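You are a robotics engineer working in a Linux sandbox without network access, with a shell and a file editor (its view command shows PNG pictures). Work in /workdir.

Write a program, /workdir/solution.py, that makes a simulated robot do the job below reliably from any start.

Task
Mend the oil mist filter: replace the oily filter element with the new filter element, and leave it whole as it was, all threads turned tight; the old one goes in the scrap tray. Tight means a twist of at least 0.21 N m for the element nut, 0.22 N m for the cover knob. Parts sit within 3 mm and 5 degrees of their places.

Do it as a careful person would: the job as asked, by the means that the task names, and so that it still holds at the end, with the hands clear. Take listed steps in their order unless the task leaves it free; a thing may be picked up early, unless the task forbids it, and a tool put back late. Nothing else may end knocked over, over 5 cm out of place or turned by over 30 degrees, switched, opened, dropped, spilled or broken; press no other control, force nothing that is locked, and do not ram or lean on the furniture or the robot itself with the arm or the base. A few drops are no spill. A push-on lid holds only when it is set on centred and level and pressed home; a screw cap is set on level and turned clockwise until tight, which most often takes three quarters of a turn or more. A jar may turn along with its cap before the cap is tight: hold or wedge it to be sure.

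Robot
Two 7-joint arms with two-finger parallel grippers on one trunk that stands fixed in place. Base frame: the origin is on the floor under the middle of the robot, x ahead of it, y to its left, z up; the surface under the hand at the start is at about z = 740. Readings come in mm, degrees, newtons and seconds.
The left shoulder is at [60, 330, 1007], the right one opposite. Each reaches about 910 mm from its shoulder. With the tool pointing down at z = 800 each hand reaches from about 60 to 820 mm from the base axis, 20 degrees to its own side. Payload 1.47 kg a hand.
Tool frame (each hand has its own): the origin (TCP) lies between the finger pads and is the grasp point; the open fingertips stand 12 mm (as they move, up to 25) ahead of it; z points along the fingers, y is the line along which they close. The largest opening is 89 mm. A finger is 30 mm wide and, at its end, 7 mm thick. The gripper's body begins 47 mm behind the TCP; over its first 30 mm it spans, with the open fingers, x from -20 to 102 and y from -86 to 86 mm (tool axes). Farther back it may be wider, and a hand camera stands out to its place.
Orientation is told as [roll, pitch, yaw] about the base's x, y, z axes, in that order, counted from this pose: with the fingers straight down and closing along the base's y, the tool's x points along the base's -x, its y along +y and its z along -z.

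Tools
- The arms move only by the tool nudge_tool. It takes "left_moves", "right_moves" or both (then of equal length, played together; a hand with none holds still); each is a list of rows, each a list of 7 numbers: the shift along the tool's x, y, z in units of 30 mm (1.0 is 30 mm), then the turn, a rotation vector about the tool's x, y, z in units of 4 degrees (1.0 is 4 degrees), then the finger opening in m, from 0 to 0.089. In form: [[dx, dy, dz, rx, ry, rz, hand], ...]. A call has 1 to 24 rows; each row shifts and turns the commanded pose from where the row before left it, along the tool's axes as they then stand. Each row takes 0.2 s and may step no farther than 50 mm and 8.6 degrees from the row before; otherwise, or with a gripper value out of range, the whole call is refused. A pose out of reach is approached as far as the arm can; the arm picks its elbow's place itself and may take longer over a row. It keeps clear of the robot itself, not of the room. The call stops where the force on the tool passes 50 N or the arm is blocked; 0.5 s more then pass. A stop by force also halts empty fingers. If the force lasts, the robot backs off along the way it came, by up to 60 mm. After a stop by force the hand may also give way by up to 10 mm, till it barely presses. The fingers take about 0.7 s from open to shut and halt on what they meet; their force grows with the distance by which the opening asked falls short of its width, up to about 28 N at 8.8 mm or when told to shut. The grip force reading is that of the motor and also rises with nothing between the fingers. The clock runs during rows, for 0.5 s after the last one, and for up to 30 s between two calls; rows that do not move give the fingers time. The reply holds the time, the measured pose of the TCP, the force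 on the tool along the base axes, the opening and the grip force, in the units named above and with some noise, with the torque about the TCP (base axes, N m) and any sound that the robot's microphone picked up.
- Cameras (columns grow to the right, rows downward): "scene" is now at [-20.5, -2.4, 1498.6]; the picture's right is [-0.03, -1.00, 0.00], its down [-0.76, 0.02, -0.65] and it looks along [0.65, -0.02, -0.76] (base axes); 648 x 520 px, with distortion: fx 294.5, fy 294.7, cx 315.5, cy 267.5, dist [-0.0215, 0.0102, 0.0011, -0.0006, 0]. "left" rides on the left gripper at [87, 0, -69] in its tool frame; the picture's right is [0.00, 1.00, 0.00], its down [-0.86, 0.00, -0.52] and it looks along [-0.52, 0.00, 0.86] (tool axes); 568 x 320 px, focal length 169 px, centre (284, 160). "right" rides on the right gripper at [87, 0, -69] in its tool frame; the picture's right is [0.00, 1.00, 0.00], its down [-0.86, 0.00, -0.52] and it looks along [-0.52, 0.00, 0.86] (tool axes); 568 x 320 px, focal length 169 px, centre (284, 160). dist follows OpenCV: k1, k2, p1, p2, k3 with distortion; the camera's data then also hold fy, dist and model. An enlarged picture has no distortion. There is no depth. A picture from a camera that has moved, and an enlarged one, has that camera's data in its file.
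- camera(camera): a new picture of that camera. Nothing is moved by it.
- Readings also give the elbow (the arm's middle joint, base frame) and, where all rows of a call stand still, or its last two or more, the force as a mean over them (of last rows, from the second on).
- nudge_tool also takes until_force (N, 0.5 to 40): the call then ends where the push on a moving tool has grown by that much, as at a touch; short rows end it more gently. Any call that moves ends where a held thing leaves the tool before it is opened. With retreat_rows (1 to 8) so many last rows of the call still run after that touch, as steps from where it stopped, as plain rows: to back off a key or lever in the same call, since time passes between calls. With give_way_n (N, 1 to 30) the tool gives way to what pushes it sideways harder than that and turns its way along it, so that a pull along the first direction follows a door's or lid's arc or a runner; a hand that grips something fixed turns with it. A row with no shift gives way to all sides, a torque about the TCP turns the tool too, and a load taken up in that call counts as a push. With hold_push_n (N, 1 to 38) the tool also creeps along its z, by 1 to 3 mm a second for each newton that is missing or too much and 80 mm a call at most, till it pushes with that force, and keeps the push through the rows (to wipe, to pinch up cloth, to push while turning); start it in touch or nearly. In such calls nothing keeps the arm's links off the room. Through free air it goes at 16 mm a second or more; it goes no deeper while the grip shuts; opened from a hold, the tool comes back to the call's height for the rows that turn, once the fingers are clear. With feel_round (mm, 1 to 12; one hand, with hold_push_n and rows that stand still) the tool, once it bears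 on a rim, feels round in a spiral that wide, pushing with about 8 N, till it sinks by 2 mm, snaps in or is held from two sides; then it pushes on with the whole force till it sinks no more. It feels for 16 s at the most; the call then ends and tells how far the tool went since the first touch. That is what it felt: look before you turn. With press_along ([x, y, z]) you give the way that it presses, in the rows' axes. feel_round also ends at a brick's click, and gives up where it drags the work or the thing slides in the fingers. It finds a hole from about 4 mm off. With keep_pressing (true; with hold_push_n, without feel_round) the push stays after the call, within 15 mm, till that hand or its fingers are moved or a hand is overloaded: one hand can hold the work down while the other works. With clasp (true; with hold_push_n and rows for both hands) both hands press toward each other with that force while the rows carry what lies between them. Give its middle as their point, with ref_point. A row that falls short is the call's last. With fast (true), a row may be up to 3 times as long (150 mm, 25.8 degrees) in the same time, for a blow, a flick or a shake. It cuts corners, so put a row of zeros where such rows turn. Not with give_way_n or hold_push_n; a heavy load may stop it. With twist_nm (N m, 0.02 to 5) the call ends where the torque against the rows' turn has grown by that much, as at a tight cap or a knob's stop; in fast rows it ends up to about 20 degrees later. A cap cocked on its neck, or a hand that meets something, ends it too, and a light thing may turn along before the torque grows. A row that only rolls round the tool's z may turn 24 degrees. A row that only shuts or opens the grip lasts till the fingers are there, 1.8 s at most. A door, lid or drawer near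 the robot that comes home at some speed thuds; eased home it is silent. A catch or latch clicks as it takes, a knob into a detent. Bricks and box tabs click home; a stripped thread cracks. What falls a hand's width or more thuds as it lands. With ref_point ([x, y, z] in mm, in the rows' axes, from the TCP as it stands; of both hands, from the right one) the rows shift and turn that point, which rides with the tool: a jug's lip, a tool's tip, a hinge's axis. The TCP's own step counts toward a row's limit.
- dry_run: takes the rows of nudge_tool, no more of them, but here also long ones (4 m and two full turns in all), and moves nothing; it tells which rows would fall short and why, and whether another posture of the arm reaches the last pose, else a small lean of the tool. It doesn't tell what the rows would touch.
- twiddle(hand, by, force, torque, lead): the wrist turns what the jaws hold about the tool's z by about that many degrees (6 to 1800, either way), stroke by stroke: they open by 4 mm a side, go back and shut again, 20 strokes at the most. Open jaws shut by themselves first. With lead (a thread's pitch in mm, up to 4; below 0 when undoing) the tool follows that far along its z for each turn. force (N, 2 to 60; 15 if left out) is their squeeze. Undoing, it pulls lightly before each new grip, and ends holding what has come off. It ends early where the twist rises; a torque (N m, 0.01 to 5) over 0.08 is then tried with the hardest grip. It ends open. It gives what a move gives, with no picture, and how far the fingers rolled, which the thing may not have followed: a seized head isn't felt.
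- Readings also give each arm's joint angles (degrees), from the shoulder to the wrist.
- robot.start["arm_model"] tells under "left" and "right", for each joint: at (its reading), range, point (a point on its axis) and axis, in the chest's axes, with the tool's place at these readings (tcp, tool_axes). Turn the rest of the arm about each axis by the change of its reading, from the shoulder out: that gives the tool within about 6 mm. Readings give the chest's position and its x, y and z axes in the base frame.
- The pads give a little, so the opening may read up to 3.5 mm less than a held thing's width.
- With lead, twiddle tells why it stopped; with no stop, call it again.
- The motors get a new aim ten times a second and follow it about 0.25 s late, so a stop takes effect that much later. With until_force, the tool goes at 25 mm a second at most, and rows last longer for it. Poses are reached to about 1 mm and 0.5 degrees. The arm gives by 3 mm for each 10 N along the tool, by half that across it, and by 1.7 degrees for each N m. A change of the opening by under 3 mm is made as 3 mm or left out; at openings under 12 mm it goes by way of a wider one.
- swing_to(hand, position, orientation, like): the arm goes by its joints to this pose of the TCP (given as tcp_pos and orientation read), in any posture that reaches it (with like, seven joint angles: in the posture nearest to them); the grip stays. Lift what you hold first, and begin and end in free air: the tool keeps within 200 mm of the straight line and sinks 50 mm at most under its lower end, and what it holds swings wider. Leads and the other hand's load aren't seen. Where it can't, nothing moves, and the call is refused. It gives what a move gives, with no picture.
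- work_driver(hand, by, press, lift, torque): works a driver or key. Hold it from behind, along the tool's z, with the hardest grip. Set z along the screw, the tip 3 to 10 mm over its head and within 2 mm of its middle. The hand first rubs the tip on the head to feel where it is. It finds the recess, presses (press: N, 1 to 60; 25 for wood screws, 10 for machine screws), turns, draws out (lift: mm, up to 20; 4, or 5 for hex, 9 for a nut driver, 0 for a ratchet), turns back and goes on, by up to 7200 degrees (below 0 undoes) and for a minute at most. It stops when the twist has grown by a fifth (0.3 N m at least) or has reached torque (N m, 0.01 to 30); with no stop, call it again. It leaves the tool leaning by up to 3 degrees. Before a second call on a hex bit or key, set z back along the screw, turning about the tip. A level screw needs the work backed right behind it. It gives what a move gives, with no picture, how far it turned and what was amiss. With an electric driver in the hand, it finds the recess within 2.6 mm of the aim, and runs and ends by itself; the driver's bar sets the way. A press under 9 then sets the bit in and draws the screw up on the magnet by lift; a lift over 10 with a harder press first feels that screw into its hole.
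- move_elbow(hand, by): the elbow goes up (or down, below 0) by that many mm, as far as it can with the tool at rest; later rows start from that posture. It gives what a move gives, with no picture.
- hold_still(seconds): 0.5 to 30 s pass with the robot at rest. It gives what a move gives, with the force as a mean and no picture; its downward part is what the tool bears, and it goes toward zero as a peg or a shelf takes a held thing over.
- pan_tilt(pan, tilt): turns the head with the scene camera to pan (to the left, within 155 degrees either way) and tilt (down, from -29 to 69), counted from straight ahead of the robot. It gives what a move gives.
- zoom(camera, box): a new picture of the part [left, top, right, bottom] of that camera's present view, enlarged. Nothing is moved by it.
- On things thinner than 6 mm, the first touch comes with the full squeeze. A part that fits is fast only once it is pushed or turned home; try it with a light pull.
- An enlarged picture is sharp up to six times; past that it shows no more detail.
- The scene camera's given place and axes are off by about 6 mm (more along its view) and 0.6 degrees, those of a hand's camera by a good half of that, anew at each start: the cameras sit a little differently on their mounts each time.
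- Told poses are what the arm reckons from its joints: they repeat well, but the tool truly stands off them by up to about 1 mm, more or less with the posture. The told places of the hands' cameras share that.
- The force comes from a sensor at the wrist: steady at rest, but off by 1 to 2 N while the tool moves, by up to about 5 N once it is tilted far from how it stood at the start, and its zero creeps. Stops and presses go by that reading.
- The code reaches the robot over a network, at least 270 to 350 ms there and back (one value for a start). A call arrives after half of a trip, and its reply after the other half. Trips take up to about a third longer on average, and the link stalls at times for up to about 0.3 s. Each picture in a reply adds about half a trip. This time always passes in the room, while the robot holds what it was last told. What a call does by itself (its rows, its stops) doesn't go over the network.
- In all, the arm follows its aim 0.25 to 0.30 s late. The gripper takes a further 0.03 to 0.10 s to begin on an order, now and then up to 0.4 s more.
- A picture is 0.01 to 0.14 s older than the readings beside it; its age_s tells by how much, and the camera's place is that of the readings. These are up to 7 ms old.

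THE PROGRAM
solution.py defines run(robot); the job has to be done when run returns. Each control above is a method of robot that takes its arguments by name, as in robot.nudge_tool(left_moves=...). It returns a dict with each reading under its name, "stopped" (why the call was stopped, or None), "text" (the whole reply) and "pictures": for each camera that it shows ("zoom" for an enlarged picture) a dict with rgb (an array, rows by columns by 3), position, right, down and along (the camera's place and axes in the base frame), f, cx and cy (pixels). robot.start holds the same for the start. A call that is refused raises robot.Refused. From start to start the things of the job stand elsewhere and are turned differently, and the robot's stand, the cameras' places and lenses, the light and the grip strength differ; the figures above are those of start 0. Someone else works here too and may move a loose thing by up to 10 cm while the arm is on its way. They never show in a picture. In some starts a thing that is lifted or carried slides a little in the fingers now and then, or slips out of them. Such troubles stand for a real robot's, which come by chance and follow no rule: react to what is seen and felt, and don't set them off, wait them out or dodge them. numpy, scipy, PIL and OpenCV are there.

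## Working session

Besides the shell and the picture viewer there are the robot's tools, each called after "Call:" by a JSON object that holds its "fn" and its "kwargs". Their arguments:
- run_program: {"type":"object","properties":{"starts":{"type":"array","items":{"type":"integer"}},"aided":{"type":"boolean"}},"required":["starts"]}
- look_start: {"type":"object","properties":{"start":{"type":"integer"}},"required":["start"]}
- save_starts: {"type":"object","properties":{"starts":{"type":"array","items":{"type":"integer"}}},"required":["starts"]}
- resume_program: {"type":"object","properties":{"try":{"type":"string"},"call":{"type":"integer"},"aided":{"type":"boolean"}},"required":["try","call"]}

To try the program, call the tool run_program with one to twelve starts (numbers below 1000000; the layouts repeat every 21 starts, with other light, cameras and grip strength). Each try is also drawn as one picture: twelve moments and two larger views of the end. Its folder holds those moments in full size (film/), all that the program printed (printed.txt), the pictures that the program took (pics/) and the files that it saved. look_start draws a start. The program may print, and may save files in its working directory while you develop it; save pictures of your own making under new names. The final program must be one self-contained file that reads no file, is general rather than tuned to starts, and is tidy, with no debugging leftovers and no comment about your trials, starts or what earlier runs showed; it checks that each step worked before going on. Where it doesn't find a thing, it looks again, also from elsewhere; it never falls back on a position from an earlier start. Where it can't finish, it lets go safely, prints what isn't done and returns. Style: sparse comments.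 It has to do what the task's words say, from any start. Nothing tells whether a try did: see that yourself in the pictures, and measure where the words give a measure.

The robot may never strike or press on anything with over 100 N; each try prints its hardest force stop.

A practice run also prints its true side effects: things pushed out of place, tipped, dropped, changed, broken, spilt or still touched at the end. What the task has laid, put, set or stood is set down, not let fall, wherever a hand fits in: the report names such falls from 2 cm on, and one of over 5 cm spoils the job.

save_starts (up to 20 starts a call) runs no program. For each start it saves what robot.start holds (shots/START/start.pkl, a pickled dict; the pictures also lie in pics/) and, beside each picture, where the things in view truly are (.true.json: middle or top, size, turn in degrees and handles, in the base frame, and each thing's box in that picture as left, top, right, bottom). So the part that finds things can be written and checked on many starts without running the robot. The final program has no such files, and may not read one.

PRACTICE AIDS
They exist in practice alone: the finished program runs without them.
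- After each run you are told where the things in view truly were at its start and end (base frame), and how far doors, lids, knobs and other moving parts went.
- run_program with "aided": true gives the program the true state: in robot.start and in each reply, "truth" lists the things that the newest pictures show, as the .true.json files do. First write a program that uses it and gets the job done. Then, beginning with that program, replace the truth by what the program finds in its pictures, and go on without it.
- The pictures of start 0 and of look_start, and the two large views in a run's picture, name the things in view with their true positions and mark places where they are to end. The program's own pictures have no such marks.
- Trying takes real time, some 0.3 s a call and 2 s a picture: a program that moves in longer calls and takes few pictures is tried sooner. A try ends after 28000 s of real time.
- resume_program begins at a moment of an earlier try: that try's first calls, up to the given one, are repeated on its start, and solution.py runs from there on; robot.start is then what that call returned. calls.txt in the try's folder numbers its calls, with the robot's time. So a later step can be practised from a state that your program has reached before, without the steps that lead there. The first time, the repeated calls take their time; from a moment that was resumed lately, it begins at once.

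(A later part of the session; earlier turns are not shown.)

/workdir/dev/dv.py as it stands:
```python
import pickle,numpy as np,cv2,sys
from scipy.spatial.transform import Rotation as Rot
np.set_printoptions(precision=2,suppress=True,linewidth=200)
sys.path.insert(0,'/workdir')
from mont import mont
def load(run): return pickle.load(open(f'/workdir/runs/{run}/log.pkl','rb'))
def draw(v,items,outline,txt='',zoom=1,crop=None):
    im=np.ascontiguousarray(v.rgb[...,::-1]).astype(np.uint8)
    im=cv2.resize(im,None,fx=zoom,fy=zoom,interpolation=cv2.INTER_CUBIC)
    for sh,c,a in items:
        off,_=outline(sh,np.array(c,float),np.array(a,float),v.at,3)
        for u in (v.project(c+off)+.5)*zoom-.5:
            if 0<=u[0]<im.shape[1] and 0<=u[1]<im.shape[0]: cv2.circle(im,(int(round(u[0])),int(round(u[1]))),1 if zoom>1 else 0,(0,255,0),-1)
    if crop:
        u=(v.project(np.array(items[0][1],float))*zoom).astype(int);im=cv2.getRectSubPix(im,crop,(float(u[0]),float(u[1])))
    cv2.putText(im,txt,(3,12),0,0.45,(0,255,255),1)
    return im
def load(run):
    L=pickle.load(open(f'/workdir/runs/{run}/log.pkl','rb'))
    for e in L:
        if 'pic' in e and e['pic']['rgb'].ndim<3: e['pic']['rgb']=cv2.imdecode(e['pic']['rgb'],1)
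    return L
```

```bash
cd /workdir && cat src/g_bench.py
```

```text
def map_cells(points):
    cells = np.round((points[..., :2] - BENCH[0, 0, :2]) / 2.5).astype(np.int32)
    return np.clip(cells[..., 0], 0, BENCH.shape[0] - 1), np.clip(cells[..., 1], 0, BENCH.shape[1] - 1)


def clearance(relief, tool, points):
    """How far the tool could sink before one of its points meets the relief."""
    points = tool.at + points @ tool.axes.T
    return (points[:, 2] - relief[map_cells(points)]).min()


def taut(heights):
    """The indices at which a string drawn over the heights touches them."""
    corners = [0]
    while corners[-1] < len(heights) - 1:
        gains = heights[corners[-1] + 1:] - heights[corners[-1]]
        steps = np.arange(1, len(gains) + 1)
        corners.append(corners[-1] + steps[np.argmax((gains - 1) / steps + steps * 1e-6)])
    return corners


class Bench:
    """What is known of the bench. A part that is in the hand or lost has no pose."""

    def __init__(self, filter_at, board, tray, bare):
        self.filter_at, self.board, self.tray, self.bare = filter_at, board, tray, bare
        self.poses = {part: self.seat(part) for part in (OLD, DISC, NUT, COVER, KNOB)}

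    def seat(self, part, rise=0.0):
        return Pose(self.filter_at + (part.seat + rise) * UP, UP)

    def rise(self, part):
        return self.poses[part].centre[2] - self.seat(part).centre[2]

    def on_rod(self, pose):
        return norm((pose.centre - self.filter_at)[:2]) < 7 and abs(pose.axis[2]) > 0.96

    def in_tray(self, pose):
        return self.tray.outside(pose.centre) < -15 and pose.centre[2] < BOARD + 45

    def stack(self):
        return [part for part, pose in self.poses.items() if self.on_rod(pose)]

    def move_filter(self, to):
        for part in self.stack():
            self.poses[part] = Pose(self.poses[part].centre + to - self.filter_at, self.poses[part].axis)
        self.filter_at = to

    def floor(self, points):
        return np.where(self.tray.outside(points) < 0, BOARD + 4, np.where(self.board.outside(points) < 0, BOARD, TABLE))

    def floor_points(self):
        points = grid(np.arange(250, 950, 4.0), np.arange(-450, 750, 4.0), [0.0])
        points[:, 2] = self.floor(points)
        return points[norm((points - self.filter_at)[:, :2]) > 30]

    def stands(self, part, pose):
        return pose.axis[2] > 0.99 and abs(pose.centre[2] - part.half - self.floor(pose.centre)) < 5

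    def relief(self, without=None, margin=0):
        """The height of everything on the bench's map, widened by the margin."""
        along, across = np.moveaxis((BENCH - self.filter_at) @ self.board.axes[:, :2], -1, 0)
        behind = (BENCH - self.board.centre) @ self.board.axes[:, 1] - self.board.half[1]
        away, wall = np.hypot(along, across), self.tray.outside(BENCH)
        relief = np.full(away.shape, TABLE, np.float32)
        for where, height in ((self.board.outside(BENCH) < 3, 0), (wall < 0, 4), (np.abs(wall + 1) < 6, 36),
                              (np.abs(along) < 235, np.minimum(1.3 * behind + 5, 265)),
                              ((np.abs(along) < 56) & (np.abs(across) < 58), 11),
                              ((np.abs(along) < 79) & (np.abs(across) < 23), 54), (away < 48, 59), (away < 7, ROD_TOP)):
            relief = np.maximum(relief, np.where(where, BOARD + height, TABLE))
        for part, pose in self.poses.items():
            if part is not without:
                rims, mask = cylinder(pose, part.girth + 1, part.half), np.zeros(away.shape, np.uint8)
                cv2.fillConvexPoly(mask, cv2.convexHull(np.stack(map_cells(rims)[::-1], -1)), 1)
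                relief = np.maximum(relief, mask * rims[:, 2].max())
        return cv2.dilate(relief, cv2.getStructuringElement(cv2.MORPH_ELLIPSE, (2 * int(margin / 2.5) + 1,) * 2))

    def free_spots(self, room):
        """Points of bare floor with that much room around them, and a cost for each."""
        free = self.bare & (self.relief() <= self.floor(BENCH) + 1)
        space = 2.5 * cv2.distanceTransform(free.astype(np.uint8), cv2.DIST_L2, 5)[::8, ::8]
        spots = BENCH[::8, ::8][space > room]
        spots[:, 2] = self.floor(spots)
        cost = norm(spots - self.filter_at) / 15 + 20 * (spots[:, 2] < BOARD) + np.maximum(45 - space[space > room], 0) / 3
        for centre, wanted in [(self.filter_at, 140)] + [(pose.centre, 100) for pose in self.poses.values()]:
            cost += np.maximum(wanted - norm((spots - centre)[:, :2]), 0)
        return spots, cost

    def mask(self, view, part):
        """Blinds the view to what could be mistaken for the part."""
        for other, pose in self.poses.items():
            if other is not part and not self.on_rod(pose):
                view.hide(cylinder(pose, other.girth + 3, other.half + 3))
        view.hide(self.board.centre + grid((-230, 230), (self.board.half[1] + 20, 400), (5,)) @ self.board.axes.T)
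        if part is COVER:
            view.hide(self.tray.corners(6))
            view.hide(cylinder(Pose(self.filter_at + 20 * UP, UP), 75, 20))
            cv2.polylines(view.blind, [cv2.convexHull(view.project(self.board.corners()[1::2]).astype(np.int32))], True, 1, 9)


def snapped(part, axis):
    """The axis, made exactly vertical if it nearly is."""
    axis = -axis if part.symmetric and axis[2] < 0 else axis
    return np.sign(axis[2]) * UP if abs(axis[2]) > 0.992 else axis


def upright_lean(pitch):
    """For a part held at this pitch: how far from upright it can best come to rest, and the hand's tilt for that."""
    lean, _, tilt = min((abs(lean), abs(wrap(pitch - lean) - 10), wrap(pitch - lean))
                        for lean in (0, -90, 90, 180) if -55 < wrap(pitch - lean) < 80)
    return lean, np.clip(tilt, -45, 66)


def grips_for(part, pitch, ups):
    """Grips at this pitch, each with a cost, that keep the hand over the part's lowest point for each way up."""
    axis, hand = pitched(pitch), hand_points(2 * part.radius)
    span = np.arange(-13, 14) * part.size / 14
    centres = grid(span, [0.0], span + 20)
    fits = centres[:, 2] - part.depth(axis[2]) > -42
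    for up in ups:
        fits &= (hand @ up).min() - centres @ up + part.depth(axis @ up) > 1.5
    centres = centres[fits]
    _, low, high = part.shape.walls[0]
    line = centres[:, None] + np.arange(low + 0.5, high)[:, None] * axis
    inside = np.minimum(15 - np.abs(line[..., 0]), 18 - np.abs(line[..., 2] + 18 - tips(2 * part.radius)))
    contact = np.clip(inside / 3, 0, 1).sum(1)
    cost = 2 * np.maximum(14 - contact, 0) + norm(centres - [0, 0, 10]) / 4
    return [(cost[k], Pose(centres[k], axis)) for k in np.flatnonzero(contact > 3)]


def grasps(arm, part, pose, working):
    """Ways to take the part as cost, tool and grip: the working grip, or any that help to set it upright."""
    found = []
    for axis in (pose.axis, -pose.axis) if part.symmetric and not working else (pose.axis,):
        frame = turn(UP, bearing_of(axis) if abs(axis[2]) < 1 else arm.bearing(pose.centre))
        frame = frame @ turn([0, 1, 0], angle_between(axis, UP))
        pitches = np.arange(-180, 180, 15) if not working else np.arange(part.tilt, 51, 10) if part.tilt else [0]
        for spin, pitch in grid(np.arange(0, 360, 15), pitches):
            axes = frame @ facing(spin, pitch)
            strain = arm.strain(Tool(pose.centre, axes))
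            if axes[2, 2] > -0.42 or abs(axes[2, 1]) > 0.6 or strain == np.inf:
                continue
            lean, tilt = upright_lean(pitch)
            strain += 2 * lean + 30 * abs(axes[2, 1]) + (abs(tilt - 15) + abs(angle_between(axes[:, 0], UP) - 75)) / 5
            grips = [(0, working_grip(part, pitch))] if working else grips_for(part, pitch, (axes[2], pitched(tilt)))
            found += [(strain + cost, holding(pose.centre, axes, grip), grip) for cost, grip in grips]
    return sorted(found, key=lambda grasp: grasp[0])
```

```bash
cd /workdir && cat src/h_job.py | head -420
```

```text
class Mover:
    """Moves one arm at a time over the bench, and picks up and puts down parts."""

    def __init__(self, robot):
        self.left, self.right = Arm(robot, 'left'), Arm(robot, 'right')
        self.arm, self.bench = None, None
        self.turned = defaultdict(float)

    def use(self, arm):
        if arm is not self.arm:
            (self.right if arm is self.left else self.left).retire()
            self.arm = arm
            arm.swing_home()
            arm.white = board_colour(arm.look())

    def hover(self, tool):
        """The pose straight over this one that just clears everything near it."""
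        return raised(tool, max(self.arm.headroom() - clearance(self.bench.relief(margin=25), tool, self.arm.points()), 0))

    def route(self, goal):
        """Waypoints from the hand's pose to over the goal, at heights that clear everything between."""
        arm, stops, route = self.arm, [self.arm.aim, goal], []
        relief, points = self.bench.relief(margin=15), arm.points()
        if norm((goal.at - arm.aim.at)[:2]) > 30:
            relief = np.maximum(relief, BOARD + 85)
        if abs(arm.spin(goal) - arm.spin(arm.aim)) > 160:
            middle = between(*stops, 0.5).at
            stops.insert(1, Tool(middle, facing(arm.bearing(middle))))
        for a, b in zip(stops, stops[1:]):
            path = [between(a, b, share) for share in np.linspace(0, 1, 33)]
            needs = [tool.at[2] + max(arm.headroom() - 4 - clearance(relief, tool, points), 0) for tool in path]
            heights = np.array([max(needs[max(k - 4, 0):k + 5]) for k in range(0, 33, 4)])
            route += [raised(path[4 * k], heights[k] - path[4 * k].at[2]) for k in taut(heights)]
        return route

    def travel(self, goal):
        """Goes to the goal; near the board it feels its way, as things there may have been moved."""
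        arm, route = self.arm, self.route(goal)
        lowest = goal.at[2] + (arm.points() @ goal.axes[2]).min()
        spare = np.clip(BOARD + 100 - lowest, 0, route[-1].at[2] - goal.at[2])
        arm.move(*route, raised(goal, spare), step=30 if arm.held else 45)
        if spare > 1 and arm.feel(goal.at[2], step=5):
            raise Trouble('something is in the way')

    def unwind(self):
        """Gives the arm its usual posture again if its joints have wound up."""
        if self.arm.wound:
            self.travel(self.arm.home)
            self.arm.swing_home()

    def vantage(self, point, side=0.0, back=50.0, height=200.0):
        """A pose from which the hand's camera sees the point."""
        arm = self.arm
        out = heading(arm.bearing(point))
        at = point - back * out + side * np.cross(UP, out) + height * UP
        away = norm((at - arm.shoulder)[:2])
        at += (np.clip(away, 300, 720) - away) * heading(arm.bearing(at))
        return self.hover(Tool(at, facing(arm.bearing(at), 25)))

    def easy_bearing(self, at, tilt, wish, weight):
        """The bearing at which the arm works well at this point and tilt, given a cost for each degree off the wish."""
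        return min(self.arm.bearing(at) + np.arange(-60, 61, 3), key=lambda bearing: (
            self.arm.strain(Tool(at, facing(bearing, tilt))) + weight * abs(wrap(bearing - wish))))

    def choose_grasp(self, part, pose, working):
        """The best grasp that is clear of other things and in reach, or None."""
        arm, relief, refused = self.arm, self.bench.relief(without=part), []
        options = grasps(arm, part, pose, working)
        for gap in (part.gap, part.gap - 8):
            points = hand_points(gap, 2 * part.radius)
            for _, tool, grip in options:
                if len(refused) > 12 or clearance(relief, tool, points) < 0 or any(tool.axes is r for r in refused):
                    continue
                if arm.reaches([*self.route(tool), tool]):
                    return Grasp(tool, grip, gap)
                refused.append(tool.axes)
        return None

    def reach_round(self, grasp):
        """Brings the open fingers down round a part."""
        arm, z = self.arm, grasp.tool.at[2]
        arm.gap = min(grasp.gap, 89)
        self.travel(self.hover(grasp.tool))
        if arm.feel(z) and arm.tool.at[2] > z + 3.5:
            raise Trouble('the fingers met something on the way to it')
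        arm.settle(raised(grasp.tool, max(arm.aim.at[2] - z, 0)), 0.7)

    def lift(self):
        arm = self.arm
        top = self.hover(arm.aim).at[2]
        if arm.feel(arm.aim.at[2] + 8, step=2, force=8) or arm.feel(max(top, arm.aim.at[2] + 1), step=5, force=8):
            raise Trouble('it is stuck')

    def pick(self, part, grasp):
        self.reach_round(grasp)
        self.arm.shut_on(part, grasp.grip)
        self.turned[part] -= facing_of(grasp.tool)
        del self.bench.poses[part]
        self.lift()
        self.unwind()

    def resting(self, spot, bearing):
        """The tool that stands the held part on the spot, or lays it there if it cannot stand."""
        arm = self.arm
        axes = facing(bearing, upright_lean(pitch_of(arm.grip))[1])
        tool = holding(spot, axes, arm.grip)
        return raised(tool, spot[2] - tool.at[2] - (arm.points() @ axes[2]).min())

    def choose_place(self, spots, costs):
        arm, relief = self.arm, self.bench.relief(margin=5)
        points = np.vstack([arm.points(), hand_points(min(arm.held.gap, 89))])
        options = [(costs[k], spots[k], arm.bearing(spots[k]) + spin) for k in np.argsort(costs)[:120]
                   for spin in (0, 30, -30, 60, -60, 90, -90)]
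        options = [(cost + arm.strain(tool), spot, bearing, tool) for cost, spot, bearing in options
                   for tool in [self.resting(spot, bearing)]]
        clear = (option for option in sorted(options, key=lambda option: option[0])
                 if option[0] < np.inf and clearance(relief, option[3], points) > -1)
        for _, (_, spot, bearing, tool) in zip(range(12), clear):
            if arm.reaches([*self.route(tool), tool]):
                return spot, bearing
        raise Trouble('there is no place to put it')

    def put_down(self, spots, costs):
        """Sets the held part down on one of the spots, and tells whether the floor was where it should be."""
        arm, part = self.arm, self.arm.held
        spot, bearing = self.choose_place(spots, costs)
        self.travel(self.hover(self.resting(spot, bearing)))
        arm.measure_grip()
        tool = self.resting(spot, bearing)
        self.travel(self.hover(tool))
        touched = arm.feel(tool.at[2] + 8, step=5) or arm.feel(tool.at[2] - 20, step=2.5)
        if not touched or arm.tool.at[2] > tool.at[2] + 16:
            self.bench.bare &= norm((BENCH - spot)[..., :2]) > 50
            self.lift()
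            return False
        centre, axis = carried(tool, arm.grip)
        self.bench.poses[part] = Pose(np.array([*centre[:2], spot[2] + part.depth(axis[2])]), snapped(part, axis))
        self.turned[part] += bearing
        arm.release(part.gap)
        arm.move(self.hover(arm.aim), step=25)
        return True

    def park(self):
        for _ in range(3):
            part = self.arm.held
            standing = upright_lean(pitch_of(self.arm.grip))[0] != 90
            spots, costs = self.bench.free_spots(12 + (part.girth if standing else part.size + 10))
            if self.put_down(spots, costs + np.maximum(norm((spots - self.left.shoulder)[:, :2]) - 600, 0) / 3):
                return
        raise Trouble('it could not be set down')

    def let_go(self):
        """Lowers what the hand holds onto whatever is under it, opens the hand and takes it up."""
        arm = self.arm
        try:
            if arm.held:
                arm.feel(TABLE)
        except Slipped:
            pass
        arm.release(max(arm.opening + 16, 60))
        arm.play(arm.rows([raised(arm.aim, max(980 - arm.aim.at[2], 0))], 25))


class Finder(Mover):
    """Keeps the knowledge of the bench up to date by looking."""

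    def survey(self):
        """Finds the filter, board, tray and new element, and calibrates the left camera on the knob."""
        self.use(self.left)
        arm, places = self.left, grid(np.arange(350, 900, 3.0), np.arange(-300, 600, 3.0), [BOARD])
        filter_at = board = tray = None
        for x, y in ((520, 132), (440, 250), (540, -20), (580, 330)):
            at = np.array([x, y, 1070])
            arm.move(Tool(at, facing(arm.bearing(at), 35)), rest=1)
            view = arm.look_wide()
            if filter_at is None:
                scores = match([view], FILTER_SHAPE, places, np.tile(UP, (len(places), 1)), 2)
                filter_at = places[scores.argmax()] if scores.max() > 0.12 else None
            if filter_at is not None:
                board, tray = board or find_board(view, filter_at), tray or find_tray(view)
            if board and tray:
                break
        else:
            raise Trouble('the filter, its board or the scrap tray is not to be seen')
        bench = self.bench = Bench(filter_at, board, tray, find_bare(view))
        bench.mask(view, NEW)
        for pose in resting_poses(view, NEW, bench.floor_points(), 1):
            bench.poses[NEW] = Pose(pose.centre, snapped(NEW, pose.axis))
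        self.travel(self.vantage(filter_at + [0, 180, 0], back=170, height=300))
        bench.bare |= find_bare(arm.look())
        self.calibrate_camera()

    def calibrate_camera(self):
        arm, bench = self.left, self.bench
        for _ in range(3):
            knob, bearing = bench.seat(KNOB).centre, arm.bearing(bench.filter_at)
            self.travel(self.vantage(knob, back=90, height=130))
            views = [arm.look(knob - 28 * UP, 130)]
            arm.move(Tool(knob + 57 * UP, facing(bearing)))
            for angle in (0, 120, -240):
                arm.play(arm.roll_rows(angle) + arm.rest_rows(1))
                views.append(arm.look(knob, 80))
            filter_at, mount, score = calibrate(views, bench.filter_at)
            if score > 0.1:
                arm.mount = mount
                bench.move_filter(filter_at)
                arm.play(arm.roll_rows(120))
                return
        raise Trouble('the cover knob cannot be made out')

    def locate_filter(self):
        """Looks straight down on the filter, which is loose and may have shifted, and returns that view."""
        arm, bench = self.arm, self.bench
        stack = sorted(bench.stack(), key=lambda part: -part.seat)
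        shape = HOUSING_SHAPE if KNOB in stack else HOUSING_SHAPE + ROD_SHAPE
        for part in stack[:1]:
            shape += part.shape.raised(bench.poses[part].centre[2] - bench.filter_at[2])
        tilt = pitch_of(arm.grip) if arm.held else stack[0].tilt if stack else 0
        for reach, enough in ((10, 0.33), (120, 0.14), (10, 0.22)):
            bearing = self.easy_bearing(bench.filter_at + 115 * UP, tilt, facing_of(arm.aim), 0.025)
            over, out = self.hover(Tool(bench.filter_at, facing(bearing, tilt))), heading(bearing)
            back = max(over.axes @ CAMERA.at @ out - 10, 70 if arm.held else 0)
            self.travel(Tool(over.at - back * out, over.axes))
            view = arm.look(bench.filter_at + 90 * UP, 100 + 2 * reach)
            if arm.held:
                view.hide(part_points(arm.held, carried(arm.tool, arm.grip)))
            near = best_upright([view], shape, bench.filter_at, reach, 1 + reach / 60)[0]
            pose = fit_pose([view], shape, Pose(near, UP), (2, 2, 0.01), 0.01)
            if score_of([view], HOUSING_SHAPE, pose) > enough:
                bench.move_filter(pose.centre)
                if reach == 10:
                    return view
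        raise Trouble('the housing cannot be made out')

    def locate_tray(self):
        arm, bench = self.arm, self.bench
        for side, back in ((0, 140), (100, 220), (-100, 220), (0, 20)):
            self.travel(self.vantage(bench.tray.centre, side, back, 230))
            tray = find_tray(arm.look())
            if tray:
                bench.tray = tray
                return
        raise Trouble('the scrap tray is not to be seen')

    def confirm(self, part, pose):
        """Looks whether the part is still at or close to this pose, and returns its pose if so."""
        arm, bench = self.arm, self.bench
        if bench.on_rod(pose):
            view, pose = self.locate_filter(), bench.poses[part]
        else:
            grasp = bench.stands(part, pose) and self.choose_grasp(part, pose, True)
            if not grasp:
                self.travel(self.vantage(pose.centre))
                return self.examine(part, pose.centre)
            arm.gap = min(grasp.gap, 89)
            self.travel(self.hover(grasp.tool))
            view = arm.look(pose.centre, 60 + 2 * part.size)
            near = best_upright([view], part.shape, pose.centre, 14, 1.0)[0]
            pose = Pose(fit_pose([view], part.shape, Pose(near, UP), (2, 2, 0.01), 0.01).centre, UP)
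        return pose if score_of([view], part.shape, pose) > 0.22 else None

    def examine(self, part, near):
        """Looks from here and from two more places for the part in any pose near the point."""
        arm, bench, size = self.arm, self.bench, 110 + part.size
        rise = min(150, BOARD + 215 - near[2]) if norm((near - bench.filter_at)[:2]) < 110 else 25
        views = [arm.look(near, size)]
        pose = any_pose(views, part, near, rise)
        if score_of(views, part.shape, pose) < 0.15:
            return None
        for side in (-70, 70):
            self.travel(self.vantage(pose.centre, side, height=max(970 - pose.centre[2], 130)))
            views.append(arm.look(pose.centre, size))
        centre, axis = pose = any_pose(views, part, near, rise)
        if score_of(views, part.shape, pose) < 0.18:
            return None
        pose = Pose(centre, snapped(part, axis))
        if bench.stands(part, Pose(centre, np.abs(pose.axis))):
            centre[2] = bench.floor(centre) + part.half
        return pose

    def search(self, part):
        arm, bench = self.arm, self.bench
        arm.gap = 89
        for shift in ((0, 0), (0, 250), (0, -250), (130, 0), (-170, 0), (-170, -300), (-170, 300)):
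            tool = self.vantage(bench.filter_at + [*shift, 0], back=90, height=290)
            self.travel(tool)
            view = arm.look_wide()
            bench.mask(view, part)
            nears = [pose.centre for pose in resting_poses(view, part, bench.floor_points(), 3)]
            if not any(shift):
                nears.insert(min(len(nears), 1), bench.seat(part).centre)
            for near in nears:
                self.travel(tool)
                pose = self.examine(part, near)
                if pose:
                    return pose
        raise Lost('it is not to be found')

    def find(self, part):
        self.unwind()
        self.use(self.left)
        pose = self.bench.poses.get(part)
        pose = pose and self.confirm(part, pose)
        if not pose:
            self.bench.poses.pop(part, None)
            pose = self.search(part)
        self.bench.poses[part] = pose
        return pose


class Job(Finder):
    """The steps of the job. Each acts once on where its part is seen, and tells whether nothing was left to do."""

    def __init__(self, robot):
        super().__init__(robot)
        self.seated, self.tight = set(), set()

    def achieve(self, step, part):
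        for _ in range(14):
            try:
                if step(part, self.find(part)):
                    return
            except Lost:
                raise
            except (Trouble, self.arm.robot.Refused) as trouble:
                print(f'{part.name}: {trouble}')
                self.let_go()
        raise Trouble('it keeps going wrong')

    def remove(self, part, pose):
        bench = self.bench
        if bench.on_rod(pose):
            self.take_off(part, pose)
            self.park()
        elif bench.stands(part, pose) and not bench.in_tray(pose) and self.choose_grasp(part, pose, True):
            return True
        else:
            self.stand_up(part, pose)
        return False

    def scrap(self, part, pose):
        bench = self.bench
        if not bench.on_rod(pose):
            self.locate_tray()
            if bench.in_tray(pose) and (part in self.seated or not self.choose_grasp(part, pose, False)):
                return True
        if self.take(part, pose):
            self.locate_tray()
            offsets = grid((0, -15, 15), (0, -8, 8), [4 - bench.tray.half[2]])
            if self.put_down(bench.tray.centre + offsets @ bench.tray.axes.T, norm(offsets[:, :2])):
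                self.seated.add(part)
            else:
                self.park()
        return False

    def fit(self, part, pose):
        if not self.bench.on_rod(pose):
            self.seated.discard(part)
            if self.take(part, pose) and not self.put_on_rod(part):
                self.lift()
                self.park()
        elif part not in self.seated:
            self.remove(part, pose)
        elif part.thread and part not in self.tight:
            self.tighten(part)
        else:
            return True
        return False

    def take(self, part, pose):
        """Takes the part in its working grip and returns True, or else works towards making that possible."""
        grasp = pose.axis[2] == 1 and self.choose_grasp(part, pose, True)
        if grasp:
            self.pick(part, grasp)
        else:
            self.stand_up(part, pose)
        return bool(grasp)

    def stand_up(self, part, pose):
        """Moves a part that lies badly to a free spot, and turns it by up to a quarter towards upright."""
        grasp = self.choose_grasp(part, pose, False)
        if not grasp and grasps(self.right, part, pose, False):
            self.use(self.right)
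            self.travel(self.vantage(pose.centre))
            grasp = self.choose_grasp(part, self.examine(part, pose.centre) or pose, False)
        if not grasp:
            raise Trouble('there is no way to grasp it')
        self.pick(part, grasp)
        self.park()

    def screwing_grasp(self, part, centre):
        grip = working_grip(part)
        return Grasp(holding(centre, facing(self.arm.bearing(centre)), grip), grip, part.gap)

    def comes_free(self):
        """Pulls lightly on the held part. If it holds, the hand goes back down."""
        arm, start = self.arm, self.arm.aim
        before = arm.tool.at[2]
        arm.move(raised(start, 4), rest=3)
        if arm.tool.at[2] > before + 2.2:
            return True
        arm.move(start)
        return False

    def wind_back(self, part, wrist):
        """Opens the fingers, rolls the wrist to this angle and grips again. Returns the torque's zero."""
        arm = self.arm
        arm.held, arm.gap = None, 2 * part.radius + 10
        arm.play(arm.rest_rows(1) + arm.roll_rows(arm.wrist - wrist))
        zero = arm.twist
        arm.shut_on(part, working_grip(part))
        return zero

    def take_off(self, part, pose):
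        arm, bench = self.arm, self.bench
        self.seated.discard(part)
        self.tight.discard(part)
        if not part.thread or pose.axis[2] < 1:
            grasp = self.choose_grasp(part, pose, pose.axis[2] == 1) or self.choose_grasp(part, pose, False)
            if not grasp:
```

```bash
cd /workdir && sed -n 420,540p src/h_job.py; cat dev/wrap.py; cat dev/fault.py; cat dev/lg.sh; cat dev/ed.py; cat build.sh
```

```text
            if not grasp:
                raise Trouble('there is no way to grasp it')
            return self.pick(part, grasp)
        self.reach_round(self.screwing_grasp(part, pose.centre))
        for _ in range(14):
            self.wind_back(part, -150)
            arm.play(arm.roll_rows(-STROKE) + [[0, 0, -LEAD, 0, 0, 0, 0]] + arm.rest_rows(1))
            bench.poses[part] = bench.seat(part, min(bench.rise(part) + LEAD, part.thread))
            if bench.rise(part) > part.thread - 1.5 and self.comes_free():
                del bench.poses[part]
                return self.lift()
        bench.poses[part] = bench.seat(part)
        raise Trouble('it does not come off its thread')

    def put_on_rod(self, part):
        """Lowers the held part onto the rod and starts its thread, if it has one. Tells whether that worked."""
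        arm, bench = self.arm, self.bench
        self.locate_filter()
        seat, pitch = bench.seat(part, part.thread).centre, pitch_of(arm.grip)
        if part.thread:
            bearing = arm.bearing(seat) + 140
        else:
            bearing = self.easy_bearing(seat + part.hold * UP, pitch, -self.turned[part], 0.05 if part is NEW else 0.3)
        self.travel(self.hover(holding(seat, facing(bearing, pitch), arm.grip)))
        arm.measure_grip()
        goal = holding(seat, facing(bearing, pitch_of(arm.grip)), arm.grip)
        if abs(pitch_of(arm.grip) - pitch) > 12 or clearance(bench.relief(), goal, hand_points(2 * part.radius)) < -2:
            return False
        if not self.insert(goal, 6 if part.thread else 15) or part.thread and not self.catch_thread():
            return False
        bench.poses[part] = bench.seat(part, max(part.thread - 0.8, 0))
        self.seated.add(part)
        arm.release(part.gap)
        arm.move(self.hover(arm.aim), step=25)
        return True

    def insert(self, goal, lead):
        """Lowers the tool to the goal, aiming afresh `lead` over it. Where it catches on an edge, it tries all round."""
        arm, height, hemmed = self.arm, self.hover(goal).at[2] - goal.at[2], 0
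        zero = arm.force
        for offset in [np.zeros(3), *1.2 * heading(np.arange(0, 720, 144)), *2.4 * heading(np.arange(0, 1080, 135))]:
            tool = Tool(goal.at + offset, goal.axes)
            arm.move(raised(tool, height), rest=2)
            if norm((arm.force - zero)[:2]) > 3.5:
                hemmed += 1
                if hemmed == 3:
                    break
                continue
            arm.settle(raised(tool, height))
            if height <= lead or not arm.feel(goal.at[2] + lead):
                arm.settle(raised(tool, min(lead, height)))
                arm.feel(goal.at[2] - 10, step=2)
            height = arm.tool.at[2] - goal.at[2]
            if height < 2.2:
                return True
            height += 3
            arm.move(raised(arm.aim, 3))
        arm.move(raised(goal, height))
        return False

    def catch_thread(self):
        """Turns the held part about its own axis under a light push, and tells whether its thread took."""
        arm = self.arm
        start = raised(arm.aim, -1.5)
        centre = carried(start, arm.grip).centre
        arm.move(start, *(holding(centre - PITCH * angle / 360 * UP, turn(UP, -angle) @ start.axes, arm.grip)
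                          for angle in range(8, 281, 8)))
        arm.move(raised(arm.aim, 1.5), rest=2)
        return not self.comes_free()

    def tighten(self, part):
        """Screws the part down. One that jams high on its thread, or never gets tight, has to be fitted anew."""
        arm, bench = self.arm, self.bench
        self.reach_round(self.screwing_grasp(part, bench.seat(part).centre))
        for _ in range(14):
            self.wind_back(part, 150)
            stopped = arm.play(arm.roll_rows(STROKE, 12.5), twist_nm=0.15)
            bench.poses[part] = bench.seat(part, max(bench.rise(part) - LEAD, 0))
            if stopped and self.nip_up(part) > TIGHT:
                if bench.rise(part) < 2.5:
                    self.tight.add(part)
                    bench.poses[part] = bench.seat(part)
                break
        if part not in self.tight:
            self.seated.discard(part)
        arm.release(part.gap)
        arm.move(self.hover(arm.aim), step=25)

    def nip_up(self, part):
        """Turns the part in small steps till it is well tight, and returns the highest twist felt at rest."""
        arm, peak = self.arm, 0.0
        zero = self.wind_back(part, arm.wrist + 90 if arm.wrist < -60 else arm.wrist + 15)
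        for step in range(24):
            arm.play(arm.roll_rows(3) + arm.rest_rows(2))
            peak = max(peak, arm.twist - zero)
            if peak > 1.25 * TIGHT or step > 4 and peak < 0.08:
                break
        return peak


def run(robot):
    job = Job(robot)
    steps = [(f'take off the {part.name}', job.remove, part) for part in (KNOB, COVER, NUT, DISC)]
    steps += [(f'put the {OLD.name} in the scrap tray', job.scrap, OLD)]
    steps += [(f'fit the {part.name}', job.fit, part) for part in (NEW, DISC, NUT, COVER, KNOB)]
    try:
        job.survey()
        while steps:
            job.achieve(*steps[0][1:])
            steps.pop(0)
        print('The filter is mended.')
    except (Trouble, robot.Refused) as trouble:
        print(f'Stopped: {trouble}. Not done: ' + '; '.join(step[0] for step in steps) + '.')
        job.let_go()
    job.arm.retire()


# ---------------- practice-only logging ----------------
import pickle, builtins, time, traceback, functools
np.set_printoptions(precision=2, suppress=True, linewidth=250)
_LF = open('log.txt', 'w'); _LOG = []; _TR = {}; _S = dict(depth=0, t=0, job=None, stack=[])
_NAME = {'oily element': 'oily filter element', 'new element': 'new filter element'}
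def _log(*a): builtins.print(f"{_S['t']:6.1f}", ' ' * _S['depth'], *a, file=_LF, flush=True)
def print(*a): builtins.print(f"{_S['t']:.0f}", *a); _log('PRINT', *a)
def _fmt(x):
    if isinstance(x, Part): return x.name
    if isinstance(x, Tool): return f"T{x.at.round(1)} b{bearing_of(x.axes[:, 1]) + 90:.0f} t{np.degrees(np.arcsin(x.axes[2, 0])):.0f}"
    if isinstance(x, Pose): return f"P{x.centre.round(1)} a{x.axis.round(2)}"
    if isinstance(x, Grasp): return f"G({_fmt(x.tool)} {x.grip.centre.round(1)} p{pitch_of(x.grip):.0f} gap{x.gap})"
    if isinstance(x, np.ndarray): return str(x.round(2)) if x.size < 8 else '[..]'
    if isinstance(x, (tuple, list)): return '(' + ' '.join(map(_fmt, x[:4])) + ')'
    if isinstance(x, float): return f'{x:.2f}'
    if isinstance(x, (View, Shape, Arm)) or callable(x): return '.'
    return str(x)
def _truth(part):
    o = _TR.get(_NAME.get(part.name, part.name))
    return f" TRUE {o['centre']} yaw{o['yaw']} tilt{o['tilt']} @{o['t']}" if o else ''
def _trace(owner, name, enter=True):
    fn = getattr(owner, name) if isinstance(owner, type) else owner[name]
    @functools.wraps(fn)
    def g(*a, **k):
        txt = name + ' ' + ' '.join(_fmt(x) for x in a if not isinstance(x, (Mover, Arm)))
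        if enter: _log('>', txt)
        _S['depth'] += 1; _S['stack'].append(name)
        try: r = fn(*a, **k)
        finally: _S['depth'] -= 1; _S['stack'].pop()
        part = [x for x in a if isinstance(x, Part)]
        extra = ''
        if name == 'measure_grip': extra = f" grip{a[0].grip.centre} p{pitch_of(a[0].grip):.1f} world {_fmt(carried(a[0].tool, a[0].grip))}"; part = [a[0].held]
        if name == 'locate_filter': extra = f" {a[0].bench.filter_at} TRUE {_TR.get('mist filter housing', {}).get('centre')}"
        if name in ('settle', 'feel'): extra = f" at {a[0].tool.at.round(1)} f{_S['f']}"
        if r is not None or extra or not enter: _log('<' if enter else '=', name if enter else txt, '->', _fmt(r) + extra + (_truth(part[0]) if part else ''))
        return r
    setattr(owner, name, g) if isinstance(owner, type) else owner.__setitem__(name, g)
for _n in 'survey calibrate_camera locate_filter locate_tray confirm examine search find achieve take_off put_on_rod insert catch_thread tighten nip_up stand_up pick park put_down let_go reach_round lift unwind'.split(): _trace(Job, _n)
for _n in 'choose_grasp choose_place comes_free'.split(): _trace(Job, _n, False)
for _n in 'settle feel measure_grip'.split(): _trace(Arm, _n, False)
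for _n in 'calibrate any_pose resting_poses'.split(): _trace(globals(), _n, False)
_score = score_of
def score_of(views, shape, pose):
    r = _score(views, shape, pose)
    if _S['stack'][-1] != 'any_pose': _log(f'score {r:.2f}', _fmt(pose))
    return r
class _Robot:
    def __init__(s, r): s.r, s.start, s.Refused, s.n = r, r.start, r.Refused, 0
    def __getattr__(s, name):
        def call(**k):
            if name == 'nudge_tool' and 'fault' in globals(): k = fault(k) or k
            r = getattr(s.r, name)(**k); s.n += 1; _S['t'] = r.get('clock', _S['t'])
            if r.get('pictures'):
                for o in r.get('truth') or []: _TR[o['name']] = dict(o, t=_S['t'])
            h = 'right' if 'right_moves' in k or k.get('hand') == 'right' else 'left'
            if name == 'dry_run':
                if 'short' in r['text']: _log('  dry', r['text'][:150])
            elif 'clock' in r:
                _S['f'] = np.array(r.get(h + '_mean force', r[h + '_wrist_force'])).round(1)
                ex = [l[:110] for l in r['text'].split('\n') if not l.startswith(('left', 'right', 'chest', 'head', 'clock'))]
                _log(f" #{s.n} n{len(k.get(h + '_moves', []))}", r[h + '_tcp_pos'], r[h + '_orientation'], 'f', _S['f'], 'tq', r[h + '_torque'][2], 'op', r[h + '_opening'], 'q', np.round(r[h + '_joint angles'][2:]).astype(int).tolist(), *ex)
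            return r
        return call
_view = Arm.view
def _v(self, picture):
    v = _view(self, picture)
    _LOG.append(dict(tag='/'.join(_S['stack'][1:]), t=_S['t'], pic=dict(picture, position=v.told_at, rgb=cv2.imencode('.png', np.clip(picture['rgb'], 0, 255).astype(np.uint8))[1]),
                     p=self.tool.at, R=self.tool.axes, open=self.opening, mount=self.mount, white=self.white, held=self.held and self.held.name, grip=self.grip and tuple(self.grip), truth=list(_TR.values())))
    _log(f'  pic {len(_LOG) - 1}')
    return v
Arm.view = _v
_init = Job.__init__
def _i(self, robot): _init(self, robot); _S['job'] = self
Job.__init__ = _i
_run = run
def run(robot):
    try: _run(_Robot(robot))
    except Exception: _log(traceback.format_exc()); builtins.print(traceback.format_exc()[-600:])
    finally: pickle.dump(_LOG, open('log.pkl', 'wb'))


_rng = np.random.default_rng(0); _plan = {}
def _mkplan(job):
    global _rng
    _rng = np.random.default_rng(int(sum(job.left.robot.start['left_tcp_pos']) * 10) + SEED)
    for k in _rng.permutation(len(WHO))[:NDROP]:
        part = WHO[k]
        _plan[part] = 'put_down' if part is OLD else 'put_on_rod' if part is NEW else _rng.choice(['put_down', 'put_on_rod'])
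    builtins.print('plan', {p.name: str(w) for p, w in _plan.items()})
def fault(k):
    job = _S['job']
    if not _S.get('planned'): _S['planned'] = 1; _mkplan(job)
    arm = job.arm; key = arm and f'{arm.side}_moves'
    if not arm or not arm.held or key not in k or 'until_force' in k or len(k[key]) < 5: return
    st = _S['stack']
    where = _plan.get(arm.held)
    if not where or 'insert' in st or 'catch_thread' in st: return
    if where not in st and not (arm.held is OLD and 'locate_tray' in st and _rng.random() < 0.6): return
    rows = k[key]; n = int(_rng.integers(1, min(len(rows), 17)))
    _log('FAULT drop', arm.held.name); builtins.print(f"{_S['t']:.0f} FAULT")
    del _plan[arm.held]
    wide = min((arm.opening + 14) / 1000, 0.089)
    tail = [r[:6] + [wide] for r in rows[n:n + 2]] + [[0] * 6 + [wide]] + [[0] * 7] * 4
    return {key: rows[:n] + tail}
SEED, NDROP, WHO = 1, 3, [KNOB, COVER, NUT, DISC, OLD, NEW]
#!/bin/bash
# lg.sh run from to [v]: log lines in a time window; v keeps the call lines
awk -v a=$2 -v b=$3 '$1>=a && $1<=b' /workdir/runs/$1/log.txt | { [ "$4" = v ] && cat || grep -v -E ' #[0-9]+ n| pic [0-9]'; } | sed -E 's/ +/ /g; s/\[ /[/g; s/ \]/]/g; s/ a\[-?0\. -?0\. 1\.\]//g; s/stopped in row ([0-9]+) \(left hand\): the/STOP\1/; s/force on the tool changed.*/uf/; s/-> None//' | cut -c1-${W:-170}
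def sub(p,a,b):
    p='/workdir/src/'+p+'.py';s=open(p).read();assert s.count(a)==1,(p,a,s.count(a));open(p,'w').write(s.replace(a,b))
def cut(p,a,b,new):
    p='/workdir/src/'+p+'.py';s=open(p).read();i=s.index(a);j=s.index(b,i) if b else len(s);open(p,'w').write(s[:i]+new+s[j:])
#!/bin/bash
# build.sh [extra files]: final program, or with practice logging appended
cd /workdir
python3 - "$@" <<'P'
import sys,glob
s='\n\n\n'.join(open(f).read().strip('\n') for f in sorted(glob.glob('src/*.py')))+'\n'
for f in sys.argv[1:]: s+=open(f).read()
open('solution.py','w').write(s)
compile(s,'solution.py','exec');print(len(s.split('\n')),'lines')
P
```

```bash
cd /workdir && cat dev/rv.py dev/mkex.py dev/pv.py dev/mock.py; ls dev; ls; ls runs | tail -20
```

```text
import glob
exec(open('dev/dv.py').read())
for f in sorted(glob.glob('src/*.py')): exec(open(f).read())
PARTS={p.name:p for p in(KNOB,COVER,NUT,DISC,OLD,NEW)}
TN={'oily element':'oily filter element','new element':'new filter element'}
def truth(e,name):
    for o in e['truth'] or []:
        if o['name']==TN.get(name,name):return o
def mk(e):
    v=View(e['pic'],e['mount'],e['white'])
    for b in hand_blocks(e['open']): v.hide(e['p']+b@e['R'].T)
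    return v
def show(v,items=(),txt='',crop=None,zoom=1,at=None,blind=False):
    im=np.ascontiguousarray(v.rgb[...,::-1]).astype(np.uint8)
    if blind: im[v.blind>0]//=2;im[v.blind>0,2]+=60
    im=cv2.resize(im,None,fx=zoom,fy=zoom,interpolation=cv2.INTER_CUBIC)
    for (shape,pose),col in zip(items,[(0,255,0),(0,0,255),(255,255,0)]):
        m=shape.marks(3.);p,t,s=outline(m,np.array(pose[0],float)[None],np.array(pose[1],float)[None],v.at)
        for u in (v.project(p[0][s[0]&(m[6]<0)])+.5)*zoom-.5:
            if 0<=u[0]<im.shape[1] and 0<=u[1]<im.shape[0]: cv2.circle(im,(int(round(u[0])),int(round(u[1]))),1,col,-1)
    if crop:
        u=v.project(np.array(items[0][1][0] if at is None else at,float))*zoom;u=np.clip(u,np.array(crop)/2,np.array(im.shape[1::-1])-np.array(crop)/2);im=cv2.getRectSubPix(im,crop,(float(int(u[0])),float(int(u[1]))))
    cv2.putText(im,txt,(3,14),0,0.5,(0,255,255),1);return im
# collects the examine triples of the given runs into dev/ex.pkl
import re,glob,pickle,sys,ast
import numpy as np
out=[]
for d in sorted(sum([glob.glob(f'runs/{p}_*') for p in sys.argv[1:]],[])):
    L=pickle.load(open(d+'/log.pkl','rb')); cur=None; seen=[]; H=None
    for l in open(d+'/log.txt'):
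        m=re.search(r'< locate_filter -> \. \[(.*?)\]',l)
        if m: H=np.array(m.group(1).split(),float)
        m=re.search(r'> examine (.*?) \[(.*?)\]',l)
        if m: cur=dict(run=d[5:],part=m.group(1),near=np.array(m.group(2).split(),float),pics=[],H=H,t=float(l.split()[0]))
        m=re.search(r' pic (\d+)',l)
        if m and cur: cur['pics'].append(L[int(m.group(1))])
        if cur and '< examine' in l or cur and re.search(r'> (examine|search|stand_up)|resting_poses|PRINT',l) and cur['pics']:
            name={'oily element':'oily filter element','new element':'new filter element'}.get(cur['part'],cur['part'])
            o=[o for o in cur['pics'][-1]['truth'] if o['name']==name]; cur['true']=o[0] if o else None
            cur['real']=bool(o) and o[0]['t']>=cur['t']-0.5 and np.linalg.norm((np.array(o[0]['centre'])-cur['near'])[:2])<70
            if sum(1 for p,n in seen if p==cur['part'] and np.linalg.norm(n-cur['near'])<25)<2: out.append(cur)
            seen.append((cur['part'],cur['near'])); cur=None
pickle.dump(out,open('dev/ex.pkl','wb'))
for k,c in enumerate(out): print(k,c['run'],c['t'],c['part'],len(c['pics']),c['near'].round(),c['real'],c['true'] and (c['true']['centre'],c['true']['tilt']))
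# pv.py out run:t0:t1[:tag] ... : montage of logged pictures
import sys,pickle
exec(open('dev/rv.py').read())
def load(run):
    L=pickle.load(open(f'runs/{run}/log.pkl','rb'))
    for e in L: e['pic']['rgb']=cv2.imdecode(e['pic']['rgb'],1)
    return L
def montage(ims,out,w=426,cols=3):
    ims=[cv2.resize(i,(w,w*320//568),interpolation=cv2.INTER_AREA) for i in ims]
    while len(ims)%cols: ims.append(ims[0]*0)
    cv2.imwrite(out,np.vstack([np.hstack(ims[k:k+cols]) for k in range(0,len(ims),cols)]))
if __name__=='__main__':
    ims=[]
    for a in sys.argv[2:]:
        run,t0,t1,*tag=a.split(':')
        for k,e in enumerate(load(run)):
            if float(t0)<=e['t']<=float(t1) and (not tag or tag[0] in e['tag']):
                im=np.ascontiguousarray(e['pic']['rgb'][...,::-1]); im=cv2.resize(im,(568,320),interpolation=cv2.INTER_AREA)
                cv2.putText(im,f"{run[4:]} #{k} t{e['t']:.0f}",(3,18),0,0.7,(0,255,255),2); ims.append(im)
    montage(ims,sys.argv[1])
import sys,pickle,time,json,glob
sys.path.insert(0,'/workdir/dev')
import numpy as np
import kin
src='\n\n\n'.join(open(f).read() for f in sorted(glob.glob('/workdir/src/*.py')))
exec(compile(src,'src','exec'),globals())
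np.set_printoptions(precision=1,suppress=True,linewidth=200)
class Mock:
    class Refused(Exception): pass
    def __init__(s): s.start=pickle.load(open('/workdir/shots/0/start.pkl','rb')); s.n=0; s.rows=[]
    def dry_run(s,**k):
        s.n+=1; rows=list(k.values())[0]; s.rows.append(len(rows)); return {'text':'every row is in reach'}
def rect(c,a,b,yaw=0):
    return (np.array(c)+ (grid((-1,1),(-1,1))*[a,b])@turn(UP,yaw)[:2,:2].T).astype(np.float32)
def world(H=(640,180),tray=(600,-100)):
    r=Mock(); j=Job(r); j.arm=j.left; j.arm.aim=j.arm.tool=j.arm.home
    board=Box(rect((H[0]+30,H[1]),165,390),TABLE,BOARD); board.axes[:,1]*=np.sign(board.axes[0,1])
    j.bench=Bench(np.array([*H,BOARD]),board,Box(rect(tray,48,63),BOARD,BOARD+35),np.ones(BENCH.shape[:2],bool))
    return j
def show(g):
    if not g: return None
    t=g.tool
    return f"at{t.at} b{facing_of(t):.0f} tilt{np.degrees(np.arcsin(t.axes[2,0])):.0f} roll{np.degrees(np.arcsin(t.axes[2,1])):.0f} grip{g.grip.centre} p{pitch_of(g.grip):.0f} lean{upright_lean(pitch_of(g.grip))} gap{g.gap}"
def q_of(t,hand='left'):
    q,e=kin.ik(hand,t.at,t.axes,[20,-10,0,120,0,40,0]); return np.round(q),round(e,1)
base.py
cal2_006_start0.pkl
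cal2_006_start13.pkl
cal2_006_start5.pkl
cal9.pkl
cal_006_start0.pkl
cal_006_start10.pkl
cal_006_start13.pkl
cal_006_start5.pkl
ds.py
dv.py
e1.py
e2.py
e3.py
e4.py
e5.py
e6.py
ed.py
ex.pkl
fault.py
fl.sh
h1.py
h2.py
h3.py
h4.py
held.py
k2.py
k3.py
kin.py
lg.sh
m1.py
m2.py
m3.py
mkex.py
mock.py
pose9.pkl
pv.py
rv.py
show.py
st.py
t1.py
t10.py
t11.py
t2.py
t3.py
t4.py
t5.py
t6.py
t7.py
t8.py
t9.py
vis.py
vis2.py
wrap.py
x1.py
build.sh
dev
mont.py
pics
runs
shots
solution.py
src
start0
tab.py
013_start10
013_start15
013_start16
013_start19
013_start21
013_start23
013_start28
013_start3
014_start0
014_start1
014_start10
014_start11
014_start14
014_start18
014_start2
014_start4
014_start5
014_start6
014_start7
014_start9
```

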